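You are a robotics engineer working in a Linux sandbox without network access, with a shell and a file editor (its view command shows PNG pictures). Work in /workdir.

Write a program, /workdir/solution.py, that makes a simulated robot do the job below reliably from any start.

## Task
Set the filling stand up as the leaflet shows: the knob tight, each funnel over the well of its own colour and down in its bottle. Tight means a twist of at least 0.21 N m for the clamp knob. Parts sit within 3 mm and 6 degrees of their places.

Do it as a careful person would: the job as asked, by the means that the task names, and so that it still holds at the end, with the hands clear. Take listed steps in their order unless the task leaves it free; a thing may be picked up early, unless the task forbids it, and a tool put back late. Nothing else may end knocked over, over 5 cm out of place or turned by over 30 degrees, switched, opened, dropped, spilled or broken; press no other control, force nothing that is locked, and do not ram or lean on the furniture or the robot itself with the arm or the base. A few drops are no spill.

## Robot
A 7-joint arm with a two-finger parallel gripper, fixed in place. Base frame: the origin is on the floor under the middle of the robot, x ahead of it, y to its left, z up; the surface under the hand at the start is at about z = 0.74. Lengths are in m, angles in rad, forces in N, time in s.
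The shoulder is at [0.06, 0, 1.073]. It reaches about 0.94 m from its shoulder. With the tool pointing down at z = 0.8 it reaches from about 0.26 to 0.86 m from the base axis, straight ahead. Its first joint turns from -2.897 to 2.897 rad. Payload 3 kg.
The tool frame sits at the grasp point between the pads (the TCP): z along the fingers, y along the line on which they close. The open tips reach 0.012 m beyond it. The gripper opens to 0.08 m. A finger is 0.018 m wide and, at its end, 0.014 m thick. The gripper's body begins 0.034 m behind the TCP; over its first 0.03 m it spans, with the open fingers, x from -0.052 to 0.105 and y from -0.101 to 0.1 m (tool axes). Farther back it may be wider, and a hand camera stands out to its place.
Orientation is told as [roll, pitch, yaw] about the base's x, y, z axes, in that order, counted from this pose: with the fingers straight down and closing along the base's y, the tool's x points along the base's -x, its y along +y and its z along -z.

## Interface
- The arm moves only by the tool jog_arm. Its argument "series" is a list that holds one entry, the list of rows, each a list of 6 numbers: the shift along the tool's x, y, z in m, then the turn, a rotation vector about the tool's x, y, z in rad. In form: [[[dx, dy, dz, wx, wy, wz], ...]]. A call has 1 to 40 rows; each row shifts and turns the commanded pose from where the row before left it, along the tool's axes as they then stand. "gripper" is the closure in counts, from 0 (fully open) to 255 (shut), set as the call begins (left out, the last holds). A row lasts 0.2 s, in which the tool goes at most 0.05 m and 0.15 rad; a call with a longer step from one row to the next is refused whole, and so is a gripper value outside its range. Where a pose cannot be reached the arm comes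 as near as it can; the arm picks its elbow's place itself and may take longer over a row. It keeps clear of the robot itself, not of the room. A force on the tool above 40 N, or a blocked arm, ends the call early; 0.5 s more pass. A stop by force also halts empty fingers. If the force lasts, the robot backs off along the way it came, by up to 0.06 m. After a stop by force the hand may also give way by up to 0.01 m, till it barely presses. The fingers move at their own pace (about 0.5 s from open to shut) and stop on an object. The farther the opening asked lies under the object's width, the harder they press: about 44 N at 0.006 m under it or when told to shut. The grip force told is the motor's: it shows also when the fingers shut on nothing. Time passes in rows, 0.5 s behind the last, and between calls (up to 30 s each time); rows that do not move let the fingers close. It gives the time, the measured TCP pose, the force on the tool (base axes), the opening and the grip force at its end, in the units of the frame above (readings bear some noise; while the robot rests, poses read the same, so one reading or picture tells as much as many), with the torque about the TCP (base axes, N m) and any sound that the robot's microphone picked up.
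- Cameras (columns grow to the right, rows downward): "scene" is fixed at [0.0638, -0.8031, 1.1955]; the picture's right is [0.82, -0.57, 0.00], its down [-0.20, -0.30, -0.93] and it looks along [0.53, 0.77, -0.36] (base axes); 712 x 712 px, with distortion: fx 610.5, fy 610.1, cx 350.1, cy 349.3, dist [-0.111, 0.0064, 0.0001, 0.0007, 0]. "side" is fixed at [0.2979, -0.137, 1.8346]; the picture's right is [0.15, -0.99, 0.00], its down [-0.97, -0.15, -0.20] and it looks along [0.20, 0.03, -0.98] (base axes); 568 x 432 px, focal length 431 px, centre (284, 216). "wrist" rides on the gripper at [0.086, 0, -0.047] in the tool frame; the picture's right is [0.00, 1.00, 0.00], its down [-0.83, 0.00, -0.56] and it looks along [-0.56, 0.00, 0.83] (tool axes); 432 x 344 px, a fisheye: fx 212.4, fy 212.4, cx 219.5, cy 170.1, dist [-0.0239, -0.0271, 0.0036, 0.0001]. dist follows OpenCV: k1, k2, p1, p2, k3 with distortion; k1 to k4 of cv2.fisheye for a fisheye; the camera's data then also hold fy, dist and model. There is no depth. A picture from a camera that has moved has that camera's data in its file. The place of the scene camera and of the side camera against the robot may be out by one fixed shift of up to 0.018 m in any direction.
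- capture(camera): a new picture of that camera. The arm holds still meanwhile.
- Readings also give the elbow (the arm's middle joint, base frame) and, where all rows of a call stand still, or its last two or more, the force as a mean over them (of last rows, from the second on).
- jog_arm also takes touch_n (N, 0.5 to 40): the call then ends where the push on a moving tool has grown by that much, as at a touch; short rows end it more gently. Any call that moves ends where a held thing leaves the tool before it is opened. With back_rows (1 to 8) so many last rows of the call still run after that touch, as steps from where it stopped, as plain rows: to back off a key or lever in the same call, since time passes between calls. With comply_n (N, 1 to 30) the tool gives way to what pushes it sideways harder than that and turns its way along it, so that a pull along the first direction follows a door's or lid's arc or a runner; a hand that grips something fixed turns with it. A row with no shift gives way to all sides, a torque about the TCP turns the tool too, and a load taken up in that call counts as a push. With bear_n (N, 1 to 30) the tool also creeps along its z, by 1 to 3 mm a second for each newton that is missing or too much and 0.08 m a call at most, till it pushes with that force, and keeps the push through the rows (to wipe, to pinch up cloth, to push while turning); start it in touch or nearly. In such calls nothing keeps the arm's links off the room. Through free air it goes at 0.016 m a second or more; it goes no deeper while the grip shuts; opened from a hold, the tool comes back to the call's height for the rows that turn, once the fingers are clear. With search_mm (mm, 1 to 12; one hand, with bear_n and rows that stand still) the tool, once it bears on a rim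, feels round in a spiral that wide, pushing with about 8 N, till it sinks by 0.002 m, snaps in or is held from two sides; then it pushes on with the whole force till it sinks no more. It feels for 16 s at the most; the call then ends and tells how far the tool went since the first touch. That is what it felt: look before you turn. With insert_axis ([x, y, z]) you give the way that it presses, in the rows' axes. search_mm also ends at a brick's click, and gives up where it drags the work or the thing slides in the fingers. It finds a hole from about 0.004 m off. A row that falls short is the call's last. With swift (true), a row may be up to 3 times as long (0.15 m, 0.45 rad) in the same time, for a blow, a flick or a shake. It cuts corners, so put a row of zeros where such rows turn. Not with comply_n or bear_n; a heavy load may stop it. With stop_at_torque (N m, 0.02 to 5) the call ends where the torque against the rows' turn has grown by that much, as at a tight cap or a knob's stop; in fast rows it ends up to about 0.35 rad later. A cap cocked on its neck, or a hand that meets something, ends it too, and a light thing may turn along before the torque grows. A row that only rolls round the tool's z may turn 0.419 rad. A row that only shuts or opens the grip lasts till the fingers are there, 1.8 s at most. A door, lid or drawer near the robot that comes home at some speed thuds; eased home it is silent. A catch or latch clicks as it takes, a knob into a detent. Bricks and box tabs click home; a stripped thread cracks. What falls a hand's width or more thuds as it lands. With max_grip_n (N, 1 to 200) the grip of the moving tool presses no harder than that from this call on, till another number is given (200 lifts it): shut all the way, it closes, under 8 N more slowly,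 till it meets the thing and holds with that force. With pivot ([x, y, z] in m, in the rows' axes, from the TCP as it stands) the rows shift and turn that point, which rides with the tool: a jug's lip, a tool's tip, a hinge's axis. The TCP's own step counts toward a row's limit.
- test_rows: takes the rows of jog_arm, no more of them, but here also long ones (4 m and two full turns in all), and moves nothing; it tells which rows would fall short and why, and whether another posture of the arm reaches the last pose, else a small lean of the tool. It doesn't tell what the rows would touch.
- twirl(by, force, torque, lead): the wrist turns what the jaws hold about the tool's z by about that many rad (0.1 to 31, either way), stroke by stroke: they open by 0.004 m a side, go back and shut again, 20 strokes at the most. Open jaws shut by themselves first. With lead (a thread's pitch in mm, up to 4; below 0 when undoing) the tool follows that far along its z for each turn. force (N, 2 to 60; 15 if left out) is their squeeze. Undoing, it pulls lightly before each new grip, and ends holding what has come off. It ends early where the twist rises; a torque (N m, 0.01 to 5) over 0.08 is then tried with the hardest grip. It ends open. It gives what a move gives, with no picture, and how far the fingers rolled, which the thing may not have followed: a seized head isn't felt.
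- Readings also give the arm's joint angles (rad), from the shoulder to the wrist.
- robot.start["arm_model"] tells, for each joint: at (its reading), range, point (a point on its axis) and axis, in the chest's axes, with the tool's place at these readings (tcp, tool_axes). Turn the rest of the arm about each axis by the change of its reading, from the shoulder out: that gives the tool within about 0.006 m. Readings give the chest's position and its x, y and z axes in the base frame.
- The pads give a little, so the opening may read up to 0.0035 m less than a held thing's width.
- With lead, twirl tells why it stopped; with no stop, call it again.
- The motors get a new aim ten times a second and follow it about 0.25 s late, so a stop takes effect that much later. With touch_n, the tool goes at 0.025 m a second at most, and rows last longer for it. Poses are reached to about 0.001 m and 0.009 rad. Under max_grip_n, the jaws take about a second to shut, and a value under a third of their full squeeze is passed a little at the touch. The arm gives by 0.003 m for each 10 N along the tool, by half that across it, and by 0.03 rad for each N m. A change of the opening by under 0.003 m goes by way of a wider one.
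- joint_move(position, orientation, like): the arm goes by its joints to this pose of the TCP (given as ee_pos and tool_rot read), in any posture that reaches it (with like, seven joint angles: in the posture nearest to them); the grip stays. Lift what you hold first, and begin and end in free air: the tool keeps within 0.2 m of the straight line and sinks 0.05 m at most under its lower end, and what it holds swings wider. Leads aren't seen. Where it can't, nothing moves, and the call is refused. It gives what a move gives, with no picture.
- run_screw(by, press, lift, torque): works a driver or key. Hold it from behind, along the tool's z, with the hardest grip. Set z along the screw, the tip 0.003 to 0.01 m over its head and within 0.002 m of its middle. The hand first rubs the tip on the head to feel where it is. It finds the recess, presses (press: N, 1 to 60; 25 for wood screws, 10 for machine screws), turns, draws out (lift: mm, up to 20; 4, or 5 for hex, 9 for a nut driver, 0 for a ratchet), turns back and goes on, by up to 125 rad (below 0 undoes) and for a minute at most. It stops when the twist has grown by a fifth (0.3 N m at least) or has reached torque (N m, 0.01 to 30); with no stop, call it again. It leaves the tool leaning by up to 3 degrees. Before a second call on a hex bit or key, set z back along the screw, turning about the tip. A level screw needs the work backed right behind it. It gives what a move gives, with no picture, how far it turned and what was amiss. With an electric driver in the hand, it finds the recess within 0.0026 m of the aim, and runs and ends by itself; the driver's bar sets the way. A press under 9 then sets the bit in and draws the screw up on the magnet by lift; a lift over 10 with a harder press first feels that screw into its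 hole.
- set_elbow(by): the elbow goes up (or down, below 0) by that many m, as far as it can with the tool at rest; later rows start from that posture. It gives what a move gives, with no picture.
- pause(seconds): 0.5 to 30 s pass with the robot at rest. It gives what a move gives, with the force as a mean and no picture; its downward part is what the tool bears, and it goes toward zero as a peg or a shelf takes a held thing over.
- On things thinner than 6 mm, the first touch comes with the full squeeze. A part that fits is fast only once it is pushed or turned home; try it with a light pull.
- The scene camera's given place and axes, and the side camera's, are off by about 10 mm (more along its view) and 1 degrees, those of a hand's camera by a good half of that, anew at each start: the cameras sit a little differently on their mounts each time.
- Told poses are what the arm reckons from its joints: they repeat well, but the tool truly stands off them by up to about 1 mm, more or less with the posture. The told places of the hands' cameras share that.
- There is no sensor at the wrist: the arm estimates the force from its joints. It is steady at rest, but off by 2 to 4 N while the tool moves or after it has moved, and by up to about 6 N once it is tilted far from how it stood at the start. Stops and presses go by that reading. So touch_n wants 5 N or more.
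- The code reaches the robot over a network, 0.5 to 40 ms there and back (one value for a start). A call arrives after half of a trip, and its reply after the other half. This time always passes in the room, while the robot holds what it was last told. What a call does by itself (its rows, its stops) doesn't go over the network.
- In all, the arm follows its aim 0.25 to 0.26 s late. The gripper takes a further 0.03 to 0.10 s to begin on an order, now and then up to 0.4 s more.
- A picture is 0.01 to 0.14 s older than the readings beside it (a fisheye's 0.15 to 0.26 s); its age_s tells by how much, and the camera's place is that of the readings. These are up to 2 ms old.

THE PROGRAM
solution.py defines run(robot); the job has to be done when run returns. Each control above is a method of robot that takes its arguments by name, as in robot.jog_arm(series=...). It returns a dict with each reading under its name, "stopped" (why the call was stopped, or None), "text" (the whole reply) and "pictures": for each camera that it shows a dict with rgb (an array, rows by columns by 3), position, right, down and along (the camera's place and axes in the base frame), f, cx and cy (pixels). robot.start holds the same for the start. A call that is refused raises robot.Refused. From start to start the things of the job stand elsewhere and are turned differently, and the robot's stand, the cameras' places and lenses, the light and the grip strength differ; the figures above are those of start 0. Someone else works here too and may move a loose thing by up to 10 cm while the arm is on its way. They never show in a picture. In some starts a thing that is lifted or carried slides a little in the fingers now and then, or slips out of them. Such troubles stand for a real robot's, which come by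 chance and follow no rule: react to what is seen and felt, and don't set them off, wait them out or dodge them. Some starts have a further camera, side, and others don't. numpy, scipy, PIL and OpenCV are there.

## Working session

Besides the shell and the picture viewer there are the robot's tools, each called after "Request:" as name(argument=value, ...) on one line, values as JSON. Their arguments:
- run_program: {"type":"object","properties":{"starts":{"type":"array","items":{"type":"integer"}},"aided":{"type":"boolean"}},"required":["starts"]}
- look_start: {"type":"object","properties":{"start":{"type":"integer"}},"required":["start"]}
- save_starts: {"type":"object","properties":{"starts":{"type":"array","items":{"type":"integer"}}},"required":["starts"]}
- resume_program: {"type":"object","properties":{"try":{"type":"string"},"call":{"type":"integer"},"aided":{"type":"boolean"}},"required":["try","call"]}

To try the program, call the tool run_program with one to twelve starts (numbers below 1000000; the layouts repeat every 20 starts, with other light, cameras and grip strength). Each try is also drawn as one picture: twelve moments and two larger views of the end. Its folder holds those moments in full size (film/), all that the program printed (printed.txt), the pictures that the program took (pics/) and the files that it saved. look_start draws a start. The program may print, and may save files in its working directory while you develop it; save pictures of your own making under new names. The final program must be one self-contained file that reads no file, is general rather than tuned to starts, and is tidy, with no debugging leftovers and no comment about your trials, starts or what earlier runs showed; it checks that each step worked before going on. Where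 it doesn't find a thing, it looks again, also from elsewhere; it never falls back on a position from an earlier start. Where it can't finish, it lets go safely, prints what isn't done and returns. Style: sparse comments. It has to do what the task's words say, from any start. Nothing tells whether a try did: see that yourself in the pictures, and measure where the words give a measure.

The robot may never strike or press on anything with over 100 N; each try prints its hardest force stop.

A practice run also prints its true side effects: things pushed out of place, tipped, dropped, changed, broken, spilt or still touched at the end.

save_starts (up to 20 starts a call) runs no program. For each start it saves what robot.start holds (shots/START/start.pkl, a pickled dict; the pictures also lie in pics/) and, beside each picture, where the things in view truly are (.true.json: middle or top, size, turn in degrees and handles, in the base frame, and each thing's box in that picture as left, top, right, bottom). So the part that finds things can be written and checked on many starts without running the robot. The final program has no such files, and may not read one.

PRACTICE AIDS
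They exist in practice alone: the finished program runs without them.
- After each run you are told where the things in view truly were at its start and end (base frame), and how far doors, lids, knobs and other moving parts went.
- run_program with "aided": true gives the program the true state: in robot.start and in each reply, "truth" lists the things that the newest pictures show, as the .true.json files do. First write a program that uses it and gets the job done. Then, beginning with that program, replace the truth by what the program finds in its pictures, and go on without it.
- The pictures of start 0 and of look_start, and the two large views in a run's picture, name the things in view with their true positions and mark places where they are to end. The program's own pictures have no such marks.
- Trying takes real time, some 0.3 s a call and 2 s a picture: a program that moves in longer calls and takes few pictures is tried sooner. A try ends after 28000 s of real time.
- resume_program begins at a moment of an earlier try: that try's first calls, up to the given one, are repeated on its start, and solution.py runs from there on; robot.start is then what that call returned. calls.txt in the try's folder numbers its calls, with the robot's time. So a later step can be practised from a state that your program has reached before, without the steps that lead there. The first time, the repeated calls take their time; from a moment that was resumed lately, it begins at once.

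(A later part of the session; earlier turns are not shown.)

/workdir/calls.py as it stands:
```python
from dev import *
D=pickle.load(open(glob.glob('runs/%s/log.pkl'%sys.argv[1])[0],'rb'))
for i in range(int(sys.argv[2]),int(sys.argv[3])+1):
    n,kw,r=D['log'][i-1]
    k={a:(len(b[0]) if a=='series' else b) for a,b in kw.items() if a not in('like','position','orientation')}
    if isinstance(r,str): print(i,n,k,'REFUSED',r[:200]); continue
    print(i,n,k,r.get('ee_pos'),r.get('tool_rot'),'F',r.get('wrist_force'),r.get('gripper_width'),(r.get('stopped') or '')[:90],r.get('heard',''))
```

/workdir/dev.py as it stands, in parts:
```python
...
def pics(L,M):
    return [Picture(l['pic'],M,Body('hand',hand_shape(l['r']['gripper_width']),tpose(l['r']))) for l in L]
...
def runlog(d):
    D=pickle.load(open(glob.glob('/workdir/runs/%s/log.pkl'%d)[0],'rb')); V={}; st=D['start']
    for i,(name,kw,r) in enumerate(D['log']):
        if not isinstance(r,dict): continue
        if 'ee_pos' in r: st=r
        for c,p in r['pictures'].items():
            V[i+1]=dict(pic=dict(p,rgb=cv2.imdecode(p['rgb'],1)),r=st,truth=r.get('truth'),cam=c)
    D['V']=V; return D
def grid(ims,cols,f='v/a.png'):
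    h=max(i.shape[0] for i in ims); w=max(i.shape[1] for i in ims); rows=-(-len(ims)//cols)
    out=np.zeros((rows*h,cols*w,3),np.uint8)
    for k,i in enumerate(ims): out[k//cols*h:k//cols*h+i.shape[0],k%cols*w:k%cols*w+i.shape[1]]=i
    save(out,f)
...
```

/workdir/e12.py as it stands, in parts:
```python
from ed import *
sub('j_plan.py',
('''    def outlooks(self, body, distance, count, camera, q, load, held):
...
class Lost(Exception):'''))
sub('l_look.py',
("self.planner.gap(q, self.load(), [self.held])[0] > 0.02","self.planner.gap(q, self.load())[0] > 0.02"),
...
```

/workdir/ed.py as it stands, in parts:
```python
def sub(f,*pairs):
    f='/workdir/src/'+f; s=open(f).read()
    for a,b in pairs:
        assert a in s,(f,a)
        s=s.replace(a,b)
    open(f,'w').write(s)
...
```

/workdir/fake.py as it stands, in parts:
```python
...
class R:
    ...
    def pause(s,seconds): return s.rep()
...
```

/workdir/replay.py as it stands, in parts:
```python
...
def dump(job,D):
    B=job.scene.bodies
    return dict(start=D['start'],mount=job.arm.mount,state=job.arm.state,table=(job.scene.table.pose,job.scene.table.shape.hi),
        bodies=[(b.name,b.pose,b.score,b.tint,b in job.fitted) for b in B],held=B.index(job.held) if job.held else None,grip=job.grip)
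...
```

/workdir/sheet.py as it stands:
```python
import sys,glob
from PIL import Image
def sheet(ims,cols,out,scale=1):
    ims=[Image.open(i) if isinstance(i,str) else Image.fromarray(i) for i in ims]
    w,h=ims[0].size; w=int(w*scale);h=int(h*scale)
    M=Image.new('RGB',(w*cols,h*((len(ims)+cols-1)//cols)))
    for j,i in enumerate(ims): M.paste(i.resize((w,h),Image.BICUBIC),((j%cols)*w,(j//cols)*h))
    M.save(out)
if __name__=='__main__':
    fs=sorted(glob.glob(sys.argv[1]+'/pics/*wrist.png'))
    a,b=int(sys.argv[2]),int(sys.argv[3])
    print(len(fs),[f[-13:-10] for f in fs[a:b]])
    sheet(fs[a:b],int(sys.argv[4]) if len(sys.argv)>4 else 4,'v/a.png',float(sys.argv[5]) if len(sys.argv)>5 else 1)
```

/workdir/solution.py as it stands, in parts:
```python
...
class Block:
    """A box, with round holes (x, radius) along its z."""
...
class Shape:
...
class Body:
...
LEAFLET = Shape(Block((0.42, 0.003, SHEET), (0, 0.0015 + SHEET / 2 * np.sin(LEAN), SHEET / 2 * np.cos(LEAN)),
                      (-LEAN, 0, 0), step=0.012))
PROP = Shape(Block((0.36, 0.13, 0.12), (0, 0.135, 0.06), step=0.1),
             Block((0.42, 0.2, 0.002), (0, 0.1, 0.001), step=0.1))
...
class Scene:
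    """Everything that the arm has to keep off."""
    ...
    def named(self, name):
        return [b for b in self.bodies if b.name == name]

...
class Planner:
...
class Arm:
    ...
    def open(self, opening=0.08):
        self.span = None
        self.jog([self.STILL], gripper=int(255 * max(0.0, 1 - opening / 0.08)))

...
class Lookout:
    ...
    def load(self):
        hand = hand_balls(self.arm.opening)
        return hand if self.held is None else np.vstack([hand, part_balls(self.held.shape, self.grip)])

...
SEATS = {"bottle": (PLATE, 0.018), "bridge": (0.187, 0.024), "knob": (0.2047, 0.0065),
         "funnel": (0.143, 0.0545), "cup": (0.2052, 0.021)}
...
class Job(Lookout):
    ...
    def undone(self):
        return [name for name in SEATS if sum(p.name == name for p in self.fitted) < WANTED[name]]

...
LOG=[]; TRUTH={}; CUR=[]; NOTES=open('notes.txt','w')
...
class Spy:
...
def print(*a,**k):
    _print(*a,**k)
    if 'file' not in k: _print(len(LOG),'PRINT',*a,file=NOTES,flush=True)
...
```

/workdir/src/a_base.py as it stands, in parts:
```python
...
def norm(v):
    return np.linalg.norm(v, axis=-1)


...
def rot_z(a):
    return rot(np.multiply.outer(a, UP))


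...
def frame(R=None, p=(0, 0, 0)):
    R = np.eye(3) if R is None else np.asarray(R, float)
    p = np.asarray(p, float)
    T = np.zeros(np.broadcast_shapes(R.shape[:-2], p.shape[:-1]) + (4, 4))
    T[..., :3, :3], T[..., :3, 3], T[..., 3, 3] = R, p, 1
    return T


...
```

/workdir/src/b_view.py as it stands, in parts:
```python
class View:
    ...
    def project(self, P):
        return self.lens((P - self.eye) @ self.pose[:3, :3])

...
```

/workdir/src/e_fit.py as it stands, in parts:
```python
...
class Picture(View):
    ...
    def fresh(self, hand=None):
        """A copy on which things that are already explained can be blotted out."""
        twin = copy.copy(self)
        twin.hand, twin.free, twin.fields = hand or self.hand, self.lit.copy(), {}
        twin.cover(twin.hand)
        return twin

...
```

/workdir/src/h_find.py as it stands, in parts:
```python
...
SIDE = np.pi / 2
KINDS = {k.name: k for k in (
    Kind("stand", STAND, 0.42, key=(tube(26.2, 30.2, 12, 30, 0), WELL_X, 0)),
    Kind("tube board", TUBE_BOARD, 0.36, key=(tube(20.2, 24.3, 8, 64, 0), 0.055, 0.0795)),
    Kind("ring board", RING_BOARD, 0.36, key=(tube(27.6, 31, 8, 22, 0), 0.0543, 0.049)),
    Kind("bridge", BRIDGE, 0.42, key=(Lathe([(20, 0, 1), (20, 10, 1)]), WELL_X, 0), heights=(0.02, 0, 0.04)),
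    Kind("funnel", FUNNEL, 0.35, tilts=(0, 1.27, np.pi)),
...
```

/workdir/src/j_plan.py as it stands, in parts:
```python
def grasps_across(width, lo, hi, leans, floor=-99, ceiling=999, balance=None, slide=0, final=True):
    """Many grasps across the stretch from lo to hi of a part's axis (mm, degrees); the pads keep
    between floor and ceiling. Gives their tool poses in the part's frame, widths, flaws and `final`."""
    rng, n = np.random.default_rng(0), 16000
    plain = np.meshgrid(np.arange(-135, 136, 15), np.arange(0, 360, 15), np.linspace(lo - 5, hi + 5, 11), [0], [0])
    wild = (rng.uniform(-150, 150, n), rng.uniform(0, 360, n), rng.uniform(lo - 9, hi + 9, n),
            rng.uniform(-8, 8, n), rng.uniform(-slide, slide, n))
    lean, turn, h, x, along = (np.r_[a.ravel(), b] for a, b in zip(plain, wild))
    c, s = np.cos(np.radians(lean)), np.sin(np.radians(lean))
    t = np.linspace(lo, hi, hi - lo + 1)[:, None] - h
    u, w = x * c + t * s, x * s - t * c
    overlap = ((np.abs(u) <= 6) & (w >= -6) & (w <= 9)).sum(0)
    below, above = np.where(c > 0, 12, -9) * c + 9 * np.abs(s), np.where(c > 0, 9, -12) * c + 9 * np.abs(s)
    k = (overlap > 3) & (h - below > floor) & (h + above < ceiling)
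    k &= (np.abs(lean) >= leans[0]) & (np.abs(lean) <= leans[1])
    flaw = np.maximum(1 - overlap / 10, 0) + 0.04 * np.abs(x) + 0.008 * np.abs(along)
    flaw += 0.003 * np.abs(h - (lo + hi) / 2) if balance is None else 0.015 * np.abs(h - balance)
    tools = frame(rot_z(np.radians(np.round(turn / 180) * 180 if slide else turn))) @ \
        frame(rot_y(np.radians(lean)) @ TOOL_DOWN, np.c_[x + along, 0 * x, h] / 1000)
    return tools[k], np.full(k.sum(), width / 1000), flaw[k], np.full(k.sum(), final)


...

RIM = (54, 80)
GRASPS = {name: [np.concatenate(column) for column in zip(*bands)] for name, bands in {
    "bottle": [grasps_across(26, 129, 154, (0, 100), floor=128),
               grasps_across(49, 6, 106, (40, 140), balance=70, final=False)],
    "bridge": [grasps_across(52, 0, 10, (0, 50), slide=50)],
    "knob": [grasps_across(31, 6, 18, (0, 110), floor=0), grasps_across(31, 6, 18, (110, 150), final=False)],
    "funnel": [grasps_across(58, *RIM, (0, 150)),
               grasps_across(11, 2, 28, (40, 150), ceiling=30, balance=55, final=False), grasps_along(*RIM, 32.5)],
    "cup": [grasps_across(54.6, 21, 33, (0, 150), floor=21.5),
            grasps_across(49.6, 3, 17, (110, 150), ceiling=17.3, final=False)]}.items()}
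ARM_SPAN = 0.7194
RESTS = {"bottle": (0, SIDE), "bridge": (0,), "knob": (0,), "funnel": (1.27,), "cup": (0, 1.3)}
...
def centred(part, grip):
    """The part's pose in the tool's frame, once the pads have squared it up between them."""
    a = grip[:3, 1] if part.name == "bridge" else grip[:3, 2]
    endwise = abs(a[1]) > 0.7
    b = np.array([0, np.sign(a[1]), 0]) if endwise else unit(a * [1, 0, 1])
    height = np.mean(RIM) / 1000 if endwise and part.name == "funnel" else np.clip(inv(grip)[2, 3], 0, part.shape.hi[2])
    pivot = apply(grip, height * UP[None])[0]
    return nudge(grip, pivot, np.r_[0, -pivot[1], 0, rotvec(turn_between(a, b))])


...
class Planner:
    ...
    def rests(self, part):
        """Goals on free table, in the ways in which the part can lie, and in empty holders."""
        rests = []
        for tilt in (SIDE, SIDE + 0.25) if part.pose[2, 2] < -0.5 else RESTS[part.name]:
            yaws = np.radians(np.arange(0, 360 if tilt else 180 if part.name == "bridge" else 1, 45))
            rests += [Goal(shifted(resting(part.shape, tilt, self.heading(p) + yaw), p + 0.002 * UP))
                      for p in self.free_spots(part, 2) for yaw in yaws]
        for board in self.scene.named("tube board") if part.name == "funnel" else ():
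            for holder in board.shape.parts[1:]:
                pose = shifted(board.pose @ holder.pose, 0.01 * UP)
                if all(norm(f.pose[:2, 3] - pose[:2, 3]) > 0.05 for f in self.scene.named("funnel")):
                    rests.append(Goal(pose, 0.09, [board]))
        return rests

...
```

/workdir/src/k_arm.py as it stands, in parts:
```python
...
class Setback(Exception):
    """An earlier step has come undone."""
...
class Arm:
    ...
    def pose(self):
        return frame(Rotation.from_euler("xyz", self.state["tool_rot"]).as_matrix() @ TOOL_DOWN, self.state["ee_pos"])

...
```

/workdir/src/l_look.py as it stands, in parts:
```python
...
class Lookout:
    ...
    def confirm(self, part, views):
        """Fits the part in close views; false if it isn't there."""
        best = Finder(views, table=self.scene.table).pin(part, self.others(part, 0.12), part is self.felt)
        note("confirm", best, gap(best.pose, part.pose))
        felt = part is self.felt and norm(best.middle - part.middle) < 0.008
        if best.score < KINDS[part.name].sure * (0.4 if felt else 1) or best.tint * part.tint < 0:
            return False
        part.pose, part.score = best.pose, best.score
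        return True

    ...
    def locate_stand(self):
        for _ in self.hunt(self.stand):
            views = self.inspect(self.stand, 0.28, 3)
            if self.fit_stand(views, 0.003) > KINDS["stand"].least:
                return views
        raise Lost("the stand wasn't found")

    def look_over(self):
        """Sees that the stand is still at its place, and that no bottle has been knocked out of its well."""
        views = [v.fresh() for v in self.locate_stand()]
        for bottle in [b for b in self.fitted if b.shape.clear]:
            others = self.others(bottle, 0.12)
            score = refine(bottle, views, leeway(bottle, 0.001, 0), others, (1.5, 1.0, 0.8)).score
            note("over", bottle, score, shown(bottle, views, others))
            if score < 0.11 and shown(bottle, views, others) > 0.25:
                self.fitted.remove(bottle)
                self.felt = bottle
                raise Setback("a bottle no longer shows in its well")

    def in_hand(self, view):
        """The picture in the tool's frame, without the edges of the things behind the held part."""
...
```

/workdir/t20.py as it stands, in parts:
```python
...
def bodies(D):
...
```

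```bash
cd /workdir && export OMP_NUM_THREADS=1 OPENBLAS_NUM_THREADS=1 && cat ed.py && python3 - <<'E'
from ed import sub
sub('l_look.py',("""        felt = part is self.felt and norm(best.middle - part.middle) < 0.008
        if best.score < KINDS[part.name].sure * (0.4 if felt else 1) or best.tint * part.tint < 0:
""","""        share = 0.4 if part is self.felt else 0.65 if part.shape.clear else 1
        bar = KINDS[part.name].sure * (share if norm(best.middle - part.middle) < 0.008 else 1)
        if best.score < bar or best.tint * part.tint < 0:
"""),
("""        views = [v.fresh() for v in self.locate_stand()]
""","""        views, count = [v.fresh() for v in self.locate_stand()], len(self.fitted)
"""),
("""                self.felt = bottle
                raise Setback("a bottle no longer shows in its well")
""","""                self.felt = bottle
        if len(self.fitted) < count:
            raise Setback("a bottle no longer shows in its well")
"""))
sub('j_plan.py',("""    rng, n = np.random.default_rng(0), 16000
""","""    rng, n, most = np.random.default_rng(0), 16000, max(150, leans[1])
"""),("rng.uniform(-150, 150, n)","rng.uniform(-most, most, n)"),
("""RIM = (54, 80)
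""","""def grasps_at_ends():
    \"\"\"Makeshift grasps of the bridge with one finger in one of its big holes.\"\"\"
    tools, widths, flaws, final = grasps_across(12, 0, 10, (0, 40), slide=1, final=False)
    ends = frame(rot_z(np.pi * np.arange(len(tools)))) @ frame(rot_z(SIDE), (0.092, 0, 0))
    return ends @ tools, widths, flaws + 0.8, final


RIM = (54, 80)
"""),
("""    "bridge": [grasps_across(52, 0, 10, (0, 50), slide=50)],
""","""    "bridge": [grasps_across(52, 0, 10, (0, 50), slide=50), grasps_across(52, 0, 10, (0, 65), slide=90, final=False),
               grasps_at_ends()],
"""),
("grasps_across(31, 6, 18, (110, 150), final=False)","grasps_across(31, 6, 18, (110, 180), final=False)"),
("grasps_across(11, 2, 28, (40, 150)","grasps_across(11, 2, 28, (40, 180)"),
("grasps_across(49.6, 3, 17, (110, 150)","grasps_across(49.6, 3, 17, (110, 180)"),
("""    endwise = abs(a[1]) > 0.7
""","""    endwise = abs(a[1]) > 0.7
    if part.name == "bridge" and not endwise:
        return grip
"""),
("""        for tilt in (SIDE, SIDE + 0.25) if part.pose[2, 2] < -0.5 else RESTS[part.name]:
            yaws = np.radians(np.arange(0, 360 if tilt else 180 if part.name == "bridge" else 1, 45))
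""","""        for tilt in (SIDE, SIDE + 0.25, np.pi) if part.pose[2, 2] < -0.5 else RESTS[part.name]:
            yaws = np.radians(np.arange(0, 360 if tilt % np.pi else 180 if part.name == "bridge" else 1, 45))
"""))
E
sed -i 's/    t=time.time(); print(P.staging.*/    t=time.time(); c,s,g=P.staging(part,[job.goal(part,frame(None,(0,0,SEATS[name][0])))]); print(c,time.time()-t); s and print(s.cost,s.grasp[:3,3]*1000,s.width,s.opening,np.degrees(np.arccos(-s.tool[2,2])),g.pose[:3,2:].T)/' t86.py; python3 t86.py; sed -n '/^class Block/,/^class /p' src/c_shape.py
```

```text
def sub(f,*pairs):
    f='/workdir/src/'+f; s=open(f).read()
    for a,b in pairs:
        assert a in s,(f,a)
        s=s.replace(a,b)
    open(f,'w').write(s)
def between(f,a,b,new):
    f='/workdir/src/'+f; s=open(f).read(); i=s.index(a); j=s.index(b,i) if b else len(s)
    open(f,'w').write(s[:i]+new+s[j:])
== 035_start305 bridge [ 0.4809 -0.1111  0.7449] tilt 0.2010083531165101 far 0.43530085425881365 in stand [[-0.0315 -0.1118  0.0048]]
lean 13798
table 2489
reach 2489 best reach left 0.4749807053443118
clasps 1364 1364
room best 0.003346859918209156 51 with reach 0.003346859918209156 51
leans [ 0.201   3.5403 48.6163] finals 0
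stances 22 [np.float64(1.81), np.float64(1.94), np.float64(1.96), np.float64(1.98), np.float64(1.99)]
2.4329558199553207 0.9941999912261963
1.9515173271589408 [92.      0.3058 15.4659] 0.012 0.034 1.229162674242147 [[ 0.      0.      1.    ]
 [ 0.3791 -0.4514  0.742 ]]
== 035_start310 bridge [0.5998 0.3814 0.7528] tilt 18.85806082330957 far 0.6609910712944921 in stand [[0.0167 0.0752 0.0122]]
lean 13798
table 4842
reach 4060 best reach left 0.28443714457052893
clasps 2832 2474
room best 0.003968135444802262 109 with reach 0.003968135444802262 103
leans [ 0.5014  9.0386 53.3281] finals 0
stances 49 [np.float64(1.11), np.float64(1.16), np.float64(1.16), np.float64(1.16), np.float64(1.16)]
2.210495612785654 1.5899364948272705
1.5565861876950164 [-92.       2.1606  14.455 ] 0.012 0.034 8.848065566708172 [[0.     0.     1.    ]
 [0.0559 0.5486 0.742 ]]
== 035_start314 knob [0.8602 0.3695 0.7487] tilt 1.7075472925031877e-06 far 0.8813756156828204 in stand [[0.1367 0.2235 0.0087]]
lean 4226
table 3081
reach 289 best reach left 0.015973715134831257
clasps 3081 289
room best 0.004099999999333333 492 with reach 0.004099999999299999 63
leans [30.0278 45.     61.5908] finals 63
stances 0 []
inf 2.384568214416504
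== 035_start318 knob [0.7357 0.0297 0.7482] tilt 177.73497391586014 far 0.6764885446877915 in stand [[-0.0288 -0.1448  0.0082]]
lean 5759
table 877
reach 675 best reach left 0.2011377774480101
clasps 877 675
room best 0.0040999999998333325 50 with reach 0.0040999999998333325 50
leans [ 0.1652  5.683  21.2762] finals 0
stances 5 [np.float64(0.89), np.float64(1.25), np.float64(1.58), np.float64(1.95), np.float64(2.05)]
9.069126504841108 4.548650741577148
0.988095837630547 [ 1.657  -1.0289 -0.0608] 0.031 0.053 14.323716863382487 [[ 0.     -0.     -1.    ]
 [ 0.3582 -0.4624  0.76  ]]
== 035_start311 funnel [ 0.7968 -0.5556  0.7615] tilt 74.24240434669397 far 0.9227717708797172 in stand [[-0.2729  0.4279  0.0217]]
lean 12821
table 3691
reach 7 best reach left 0.0045989323082790134
clasps 3180 7
room best 0.004699999999876926 771 with reach -0.020700000000921433 0
inf 3.7625503540039062
class Block:
    """A box, with round holes (x, radius) along its z."""

    def __init__(self, size, at, turn=(0, 0, 0), holes=(), step=0.004):
        self.hi = np.array(size) / 2
        self.lo, self.pose, self.holes, self.step = -self.hi, frame(rot(turn), at), holes, step
        curves = []
        for k in range(3):
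            for signs in ((1, 1, 1), (1, 1, -1), (1, -1, 1), (1, -1, -1)):
                a = np.roll(signs, k) * self.hi
                curves.append(segment(a, a - 2 * self.hi * np.eye(3)[k], step))
        curves += [circle(r, z, step / 2, x) for x, r in holes for z in (self.lo[2], self.hi[2])]
        self.creases = join(curves)

    def sdf(self, P):
        q = np.abs(P) - self.hi
        d = norm(np.maximum(q, 0)) + np.minimum(q.max(-1), 0)
        for x, r in self.holes:
            d = np.maximum(d, r - np.hypot(P[..., 0] - x, P[..., 1]))
        return d

    def edges(self, eye):
        return self.creases

    def skin(self, step):
        ticks = [np.linspace(-h, h, int(np.ceil(2 * h / step)) + 1) for h in self.hi]
        P = np.stack(np.meshgrid(*ticks), -1).reshape(-1, 3)
        return P[np.abs(self.sdf(P)) < 1e-6]


class Lathe:
```

```bash
cd /workdir; cat mk.sh final.sh; grep -n "_R0" dev.py; head -5 runs/035_start305/calls.txt; sed -n 355,362p runs/035_start305/calls.txt | cut -c1-200; python3 calls.py 035_start305 356 362
```

```text
#!/bin/sh
cd /workdir; cat src/[a-w]_*.py src/y_dev.py > solution.py; python3 -c "import ast;ast.parse(open('solution.py').read())"; wc -l solution.py
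#!/bin/sh
cd /workdir; cat src/[a-w]_*.py | grep -v '^ *note(' > solution.py; python3 -c "import ast;ast.parse(open('solution.py').read())"; wc -l solution.py
147:class _R0:
151:    job=Job(_R0(S['start'])); job.arm.mount=S['mount']; job.arm.state=S['state']
1 1.6 s jog_arm
2 3.0 s joint_move
3 4.4 s joint_move
4 5.4 s pause
5 5.4 s capture
355 515.1 s capture
356 518.0 s joint_move
357 519.0 s pause
358 519.1 s capture
359 528.3 s jog_arm
356 joint_move {} [0.4891, -0.1507, 0.8784] [0.005, -0.002, 1.841] F [-1.5, 1.1, -0.1] 0.0403  
357 pause {'seconds': 0.5} [0.489, -0.1507, 0.8785] [0.005, -0.002, 1.838] F [-1.1, 1.0, 0.2] 0.0403  
358 capture {'camera': 'wrist'} None None F None None  
359 jog_arm {'series': 3, 'touch_n': 9} [0.4891, -0.1513, 0.9381] [0.005, -0.002, 1.838] F [-1.1, 1.2, 0.1] 0.0403  Traceback (most recent call last):
  File "/workdir/calls.py", line 4, in <module>
    n,kw,r=D['log'][i-1]
           ~~~~~~~~^^^^^
IndexError: list index out of range
```

```bash
cd /workdir && export OMP_NUM_THREADS=1 OPENBLAS_NUM_THREADS=1 && cat > rs.py <<'E'
"""rs.py RUN N ... : dev build that resumes from saved states (matched by the robot's pose)"""
import sys,pickle,base64,zlib,os,numpy as np
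S=[]
for run,n in zip(sys.argv[1::2],sys.argv[2::2]):
    s=pickle.load(open(f'runs/{run}/state_{n}.pkl','rb'))
    s['start']=dict(s['start'],pictures={c:dict(p,rgb=np.zeros_like(p['rgb'])) for c,p in s['start']['pictures'].items()})
    s['state']={k:v for k,v in s['state'].items() if k!='pictures'}
    S.append(s)
os.system('./mk.sh')
open('solution.py','a').write('''
import base64,zlib
STATES=pickle.loads(zlib.decompress(base64.b64decode(%r)))
def run(robot):
    spy=Spy(robot); now=spy.pause(seconds=0.5)
    S=min(STATES,key=lambda s:norm(np.array(s['state']['ee_pos'])-now['ee_pos'])); spy.start=S['start']
    job=Job(spy); job.arm.mount=S['mount']; job.arm.state=now
    T,hi=S['table']; table=Body('table',Shape(Block((2*hi[0],2*hi[1],0.04),(0,0,-0.02),step=0.008)),T)
    job.scene=Scene(table,job.arm.kin.shoulder); job.planner=Planner(job.arm.kin,job.scene)
    for name,pose,score,tint_,fitted in S['bodies']:
        b=Body(name,KINDS[name].shape if name in KINDS else dict(leaflet=LEAFLET,prop=PROP)[name],pose,score,tint_)
        job.scene.bodies.append(b)
        if fitted: job.fitted.append(b)
    job.stand=job.scene.named('stand')[0]; job.unsettled=True; job.survey=lambda: None
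    first=job.undone()[0]; undone=job.undone
    job.undone=lambda: [n for n in undone() if list(SEATS).index(n)<=list(SEATS).index(first)]
    try: job.run(); print('resumed step done')
    except Exception: print(traceback.format_exc()[-500:])
    finally: pickle.dump(dict(start=S['start'],log=LOG,mount=job.arm.mount),open('log.pkl','wb'))
'''%base64.b64encode(zlib.compress(pickle.dumps(S))).decode())
E
python3 rs.py 035_start305 358 035_start310 414 035_start318 286; ls -la solution.py
```

```text
2230 solution.py
-rw-r--r-- 1 agent agent 144737 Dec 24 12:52 solution.py
```

Request:
resume_program(try="035_start310", call=414, aided=true)

```text
start 310: the program ran to its end; ended at 745 s after 113 calls; force stops 0; side effects: none; picture: runs/036_start310/film.png
truly, at the start (base frame, m): filling stand middle [0.546, 0.437, 0.845], turned -124.0 degrees; funnel bridge middle [0.292, 0.603, 0.765], turned -45.0 degrees; open bottle middle [0.207, 0.757, 0.817], turned 133.0 degrees; filling funnel middle [0.776, 0.252, 0.788], turned 81.0 degrees; strainer cup middle [0.662, 0.232, 0.764], turned 58.0 degrees; open bottle middle [0.486, 0.565, 0.817], turned 179.0 degrees; filling funnel middle [0.628, 0.126, 0.78], turned -147.0 degrees; strainer cup middle [0.746, 0.065, 0.756], turned 80.0 degrees; clamp knob middle [0.448, 0.151, 0.749], turned -92.0 degrees
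truly, at the end (base frame, m): filling stand middle [0.546, 0.437, 0.845], turned -124.0 degrees; funnel bridge middle [0.547, 0.437, 0.932], turned 56.0 degrees; open bottle middle [0.584, 0.494, 0.83], turned 145.0 degrees; filling funnel middle [0.776, 0.252, 0.788], turned 81.0 degrees; strainer cup middle [0.662, 0.232, 0.764], turned 58.0 degrees; open bottle middle [0.509, 0.382, 0.83], turned -167.0 degrees; filling funnel middle [0.628, 0.126, 0.78], turned -147.0 degrees; strainer cup middle [0.746, 0.065, 0.756], turned 80.0 degrees; clamp knob middle [0.448, 0.151, 0.749], turned -92.0 degrees; leaflet middle [0.679, 0.692, 0.873], turned -43.0 degrees; parts board middle [0.345, 0.656, 0.751], turned -45.0 degrees; parts board middle [0.727, 0.274, 0.772], turned -45.0 degrees
resumed step done
```

```bash
cd /workdir && cut -c1-170 runs/036_start310/notes.txt
```

```text
12 stand stand 0.65 err[0.6, 0.0, 1.2] t0.0/0 y0.3; (0.2mm 0.0deg)
12 confirm bridge 0.73 err[-0.3, 0.4, -1.1] t18.9/160 y0.5; (0.2mm 0.1deg)
23 stand stand 0.69 err[0.2, 0.0, 0.9] t0.0/0 y0.3; (0.5mm 0.0deg)
23 over bottle 0.29 err[-0.1, -0.4, -0.6] t0.0/0; 0.1329 0.7212
23 over bottle 0.25 err[0.2, -0.4, -0.6] t0.0/0; 0.2674 0.684
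23 plan 2.169 None 8.848 [-92.0, 2.16, 14.45]
29 approach bridge 0.75 err[-0.5, 0.3, -1.0] t18.9/160 y0.5; 0.792 0.9745 (0.2mm 0.0deg)
32 approach bridge 0.80 err[-0.6, 0.3, -1.3] t18.9/160 y0.6; 0.8268 0.8221 (0.4mm 0.1deg)
33 at grasp [-0.87, 0.51, 0.32] (1.1mm 0.2deg)
36 width 0.009
40 held bridge 0.6276 0.638 0.01035 [-0.25, -0.43, 0.27] (0.6mm 1.2deg)
46 held bridge 0.1967 0.6234 0.4266 [0.4, -0.14, 5.08] (5.1mm 0.6deg)
50 held bridge 0.2053 0.6399 0.4214 [0.57, -0.09, 4.98] (5.0mm 0.4deg)
52 put down bridge 0.73 err[-1.0, -4.4, -123.1] t0.1/177 y0.6; stopped in row 18: the force on the tool changed by as much as was ask
64 confirm bridge 0.83 err[-0.1, 0.4, -0.1] t0.1/180 y0.1; (1.4mm 0.5deg)
64 plan 0.7087 0.069 0.1161 [0.0, -0.0, 15.0]
68 approach bridge 0.84 err[-0.1, 0.4, -0.2] t0.1/180 y0.1; 0.8456 0.9923 (0.1mm 0.0deg)
71 approach bridge 0.84 err[-0.2, 0.4, -0.2] t0.1/180 y0.1; 0.8614 0.9629 (0.2mm 0.0deg)
72 at grasp [0.21, -0.19, -0.47] (0.5mm 0.4deg)
75 width 0.0518
79 held bridge 0.6835 0.7736 0.09006 [-0.49, 0.75, 0.62] (1.1mm 0.3deg)
83 held bridge 0.695 0.7875 0.08967 [-0.49, 0.75, 0.6] (1.1mm 0.3deg)
87 held bridge 0.7242 0.78 0.05575 [-0.06, 0.65, -0.11] (0.7mm 0.1deg)
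91 held bridge 0.7365 0.7922 0.05089 [-0.05, 0.66, -0.13] (0.7mm 0.1deg)
91 stand stand 0.78 err[0.3, 0.1, 0.7] t0.0/0 y0.3; (0.1mm 0.0deg)
94 held bridge 0.74 0.7996 0.05963 [-0.01, 0.64, 0.07] (0.6mm 0.1deg)
98 held bridge 0.7408 0.7987 0.05561 [-0.0, 0.65, 0.02] (0.7mm 0.0deg)
98 stand stand 0.80 err[0.8, 0.2, 0.6] t0.0/0 y0.5; (0.5mm 0.1deg)
99 over bridge 0.83 err[0.6, 0.1, -29.3] t0.2/180 y0.1; [-0.19, -0.13, 34.55]
100 down -0.0006493 [0.0, -0.2, 0.3] stopped in row 22: the force on the tool changed by as much as was ask
113 stand stand 0.78 err[0.1, 0.2, 0.6] t0.0/0 y0.4; (0.7mm 0.1deg)
113 confirm bridge 0.71 err[-0.5, 0.7, -0.6] t0.0/180 y0.5; (0.9mm 0.1deg)
113 sits bridge [-0.6, 0.1, -0.71] 2.958e-06
113 PRINT resumed step done
```

Request:
resume_program(try="035_start318", call=286, aided=true)

```text
start 318: the program ran to its end; ended at 652 s after 140 calls; force stops 0; side effects: filler nut is still touched; picture: runs/037_start318/film.png
truly, at the start (base frame, m): filling stand middle [0.588, 0.018, 0.845], turned 106.0 degrees; funnel bridge middle [0.583, 0.27, 0.765], turned -90.0 degrees; open bottle middle [0.494, 0.28, 0.817], turned 172.0 degrees; filling funnel middle [0.654, -0.175, 0.788], turned -95.0 degrees; strainer cup middle [0.558, -0.152, 0.763], turned 32.0 degrees; open bottle middle [0.723, -0.073, 0.817], turned -101.0 degrees; filling funnel middle [0.86, -0.322, 0.78], turned -123.0 degrees; strainer cup middle [0.426, -0.173, 0.756], turned 70.0 degrees; clamp knob middle [0.611, -0.237, 0.757], turned -6.0 degrees
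truly, at the end (base frame, m): filling stand middle [0.588, 0.018, 0.845], turned 106.0 degrees; funnel bridge middle [0.588, 0.017, 0.932], turned -74.0 degrees; open bottle middle [0.57, 0.083, 0.83], turned -178.0 degrees; filling funnel middle [0.654, -0.175, 0.788], turned -95.0 degrees; strainer cup middle [0.558, -0.152, 0.763], turned 32.0 degrees; open bottle middle [0.608, -0.048, 0.83], turned -145.0 degrees; filling funnel middle [0.86, -0.322, 0.78], turned -123.0 degrees; strainer cup middle [0.426, -0.173, 0.756], turned 70.0 degrees; clamp knob middle [0.588, 0.017, 1.011], turned 25.0 degrees; leaflet middle [0.9, -0.016, 0.873], turned -92.0 degrees; parts board middle [0.658, 0.27, 0.751], turned -90.0 degrees; parts board middle [0.658, -0.27, 0.772], turned -90.0 degrees
Trying again: the knob doesn't go in
.py", line 2162, in run
    self.step(name)
    ~~~~~~~~~^^^^^^
  File "solution.py", line 2131, in step
    self.install(part, [seats[int(part.tint > 0)]] if name == "funnel" else free)
    ~~~~~~~~~~~~^^^^^^^^^^^^^^^^^^^^^^^^^^^^^^^^^^^^^^^^^^^^^^^^^^^^^^^^^^^^^^^^^
  File "solution.py", line 2049, in install
    self.recover()
    ~~~~~~~~~~~~^^
  File "solution.py", line 2017, in recover
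    raise Lost(f"there is no place for the {part.name}")
<run_path>.Lost: there is no place for the knob
```

Request:
resume_program(try="035_start305", call=358, aided=true)

```text
start 305: the program ran to its end; ended at 808 s after 196 calls; force stops 0; side effects: none; picture: runs/038_start305/film.png
truly, at the start (base frame, m): filling stand middle [0.541, -0.012, 0.845], turned -15.0 degrees; funnel bridge middle [0.567, 0.254, 0.765], turned -98.0 degrees; open bottle middle [0.725, 0.066, 0.817], turned -170.0 degrees; filling funnel middle [0.836, -0.398, 0.78], turned 5.0 degrees; strainer cup middle [0.629, -0.513, 0.756], turned -6.0 degrees; open bottle middle [0.803, 0.314, 0.817], turned 122.0 degrees; filling funnel middle [0.607, -0.254, 0.788], turned 175.0 degrees; strainer cup middle [0.469, -0.167, 0.756], turned 74.0 degrees; clamp knob middle [0.584, -0.393, 0.757], turned 176.0 degrees; parts board middle [0.658, -0.32, 0.772], turned -90.0 degrees
truly, at the end (base frame, m): filling stand middle [0.541, -0.012, 0.845], turned -15.0 degrees; funnel bridge middle [0.54, -0.011, 0.932], turned 165.0 degrees; open bottle middle [0.605, -0.028, 0.83], turned -107.0 degrees; filling funnel middle [0.836, -0.398, 0.78], turned 5.0 degrees; strainer cup middle [0.629, -0.513, 0.756], turned -6.0 degrees; open bottle middle [0.477, 0.006, 0.83], turned -173.0 degrees; filling funnel middle [0.607, -0.254, 0.788], turned 175.0 degrees; strainer cup middle [0.469, -0.167, 0.756], turned 74.0 degrees; clamp knob middle [0.584, -0.393, 0.757], turned 176.0 degrees; parts board middle [0.641, 0.243, 0.751], turned -98.0 degrees
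Going back: a bottle no longer shows in its well
resumed step done
```

```bash
cd /workdir; cut -c1-170 runs/037_start318/notes.txt | grep -v "stand stand"
```

```text
11 confirm knob 0.60 err[-0.3, -0.1, -0.6] t177.9/180; (0.2mm 1.0deg)
22 over bottle 0.25 err[0.6, -1.2, -0.8] t0.0/0; 0.1932 0.5428
22 over bottle 0.28 err[0.0, 0.2, -0.8] t0.0/0; 0.2117 0.5283
22 plan 9.058 None 14.07 [1.66, -1.03, -0.06]
28 approach knob 0.59 err[-0.3, -0.1, -0.6] t178.0/180; 0.5443 0.9924 (0.0mm 0.0deg)
31 approach knob 0.62 err[-0.1, -0.2, -0.3] t178.1/180; 0.5872 0.9923 (0.3mm 0.1deg)
32 at grasp [0.08, 0.22, -0.47] (0.5mm 0.2deg)
35 width 0.0312
39 held knob 0.5771 0.5725 -0.004638 [-0.26, -0.14, 0.39] (0.5mm 2.1deg)
44 held knob 0.6356 0.6222 -0.01343 [-1.03, 0.19, 1.09] (1.5mm 0.1deg)
46 put down knob 0.60 err[-5.8, 3.6, -102.3] t179.8/178; stopped in row 18: the force on the tool changed by as much as was ask
60 confirm knob 0.72 err[-5.9, 3.9, -102.6] t178.9/178; (0.4mm 0.9deg)
60 plan 3.009 None 19.61 [2.22, 0.63, 0.02]
66 approach knob 0.74 err[-5.8, 4.0, -102.4] t178.9/178; 0.7213 0.9923 (0.2mm 0.0deg)
69 approach knob 0.75 err[-5.6, 4.0, -102.1] t178.9/178; 0.6742 0.9919 (0.4mm 0.1deg)
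70 at grasp [0.15, -0.1, 0.01] (0.2mm 0.1deg)
73 width 0.0312
77 held knob 0.4362 0.6168 0.1806 [0.58, 0.28, 1.85] (2.6mm 9.7deg)
81 held knob 0.4539 0.6385 0.1708 [0.11, 0.31, 2.1] (3.0mm 9.3deg)
85 held knob 0.4663 0.6656 0.1994 [1.75, -0.16, -2.83] (3.9mm 4.2deg)
89 held knob 0.514 0.6933 0.1526 [1.75, -0.1, -2.76] (3.8mm 3.9deg)
91 put down knob 0.72 err[3.2, 31.1, -119.2] t104.5/113; stopped in row 16: the force on the tool changed by as much as was ask
103 confirm knob 0.57 err[1.0, 4.9, -1.3] t91.4/90; (20.4mm 174.8deg)
103 plan 1.542 0.0515 15.64 [-4.77, 1.9, 16.91]
108 approach knob 0.55 err[1.0, 5.0, -1.4] t91.4/90; 0.4765 0.9597 (0.2mm 0.0deg)
111 approach knob 0.57 err[1.1, 5.0, -1.2] t91.5/90; 0.5022 0.992 (0.2mm 0.0deg)
112 at grasp [0.0, -0.12, -0.46] (0.5mm 0.1deg)
115 width 0.0292
119 held knob 0.4174 0.4277 0.01032 [0.91, 0.15, -0.38] (0.8mm 3.1deg)
124 held knob 0.3099 0.34 0.03013 [1.37, 0.11, -0.65] (1.3mm 2.4deg)
127 held knob 0.06455 0.07361 0.009059 [-0.59, -0.31, -0.46] (0.8mm 0.4deg)
128 over knob 0.57 err[0.3, 0.7, -9.2] t0.1/178; [0.16, 0.05, 16.3]
129 down -0.0119 [0.6, 0.3, 0.7] None
132 held knob 0.05886 0.05801 -0.0008476 [0.66, -0.26, -0.79] (1.0mm 0.3deg)
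133 over knob 0.57 err[0.9, 1.0, -8.2] t0.3/178; [0.48, 0.1, 17.25]
134 down -0.01215 [-2.7, 0.0, 1.3] None
137 held knob 0.08053 0.08026 -0.0002666 [-0.09, -0.06, -0.31] (0.4mm 0.2deg)
138 over knob 0.57 err[0.4, 0.4, -9.3] t0.3/178; [-0.12, -0.54, 16.12]
139 down -0.01148 [-1.9, -1.6, 0.3] None
139 PRINT Trying again: the knob doesn't go in
140 PRINT .py", line 2162, in run
    self.step(name)
    ~~~~~~~~~^^^^^^
  File "solution.py", line 2131, in step
    self.install(part, [seats[int(part.tint > 0)]] if name == "funnel" else free)
    ~~~~~~~~~~~~^^^^^^^^^^^^^^^^^^^^^^^^^^^^^^^^^^^^^^^^^^^^^^^^^^^^^^^^^^^^^^^^^
  File "solution.py", line 2049, in install
    self.recover()
    ~~~~~~~~~~~~^^
  File "solution.py", line 2017, in recover
    raise Lost(f"there is no place for the {part.name}")
<run_path>.Lost: there is no place for the knob
```

```bash
cd /workdir && export OMP_NUM_THREADS=1 OPENBLAS_NUM_THREADS=1 && cat > t87.py <<'E'
from dev import *
D=runlog('037_start318'); V=D['V']; ks=[k for k in sorted(V) if 94<=k<=128]
ims=[]
for k in ks:
    v=pics([V[k]],D['mount'])[0]; t=[t for t in V[k]['truth'] or [] if 'knob' in t['name']]
    print(k,t and (t[0]['centre'],t[0]['tilt'],t[0]['yaw']))
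    if t: c=v.project(np.array([t[0]['centre']]))[0]
    A=np.array([[4,0,160-4*c[0]],[0,4,160-4*c[1]]]); im=cv2.warpAffine(v.rgb,A,(320,320),flags=cv2.INTER_CUBIC)
    cv2.putText(im,str(k),(5,20),0,0.7,(255,255,0),2); ims.append(im)
grid(ims,4)
E
python3 t87.py
```

```text
96 ([0.372, -0.37, 0.755], 90, 177.0)
100 ([0.372, -0.37, 0.755], 90, 177.0)
103 ([0.372, -0.37, 0.755], 90, 177.0)
108 ([0.372, -0.37, 0.755], 90, 177.0)
111 ([0.372, -0.37, 0.755], 90, 177.0)
119 ([0.373, -0.381, 0.855], 89, 176.0)
124 ([0.588, 0.016, 1.011], 178, 25.0)
127 ([0.588, 0.017, 0.98], 178, 25.0)
```

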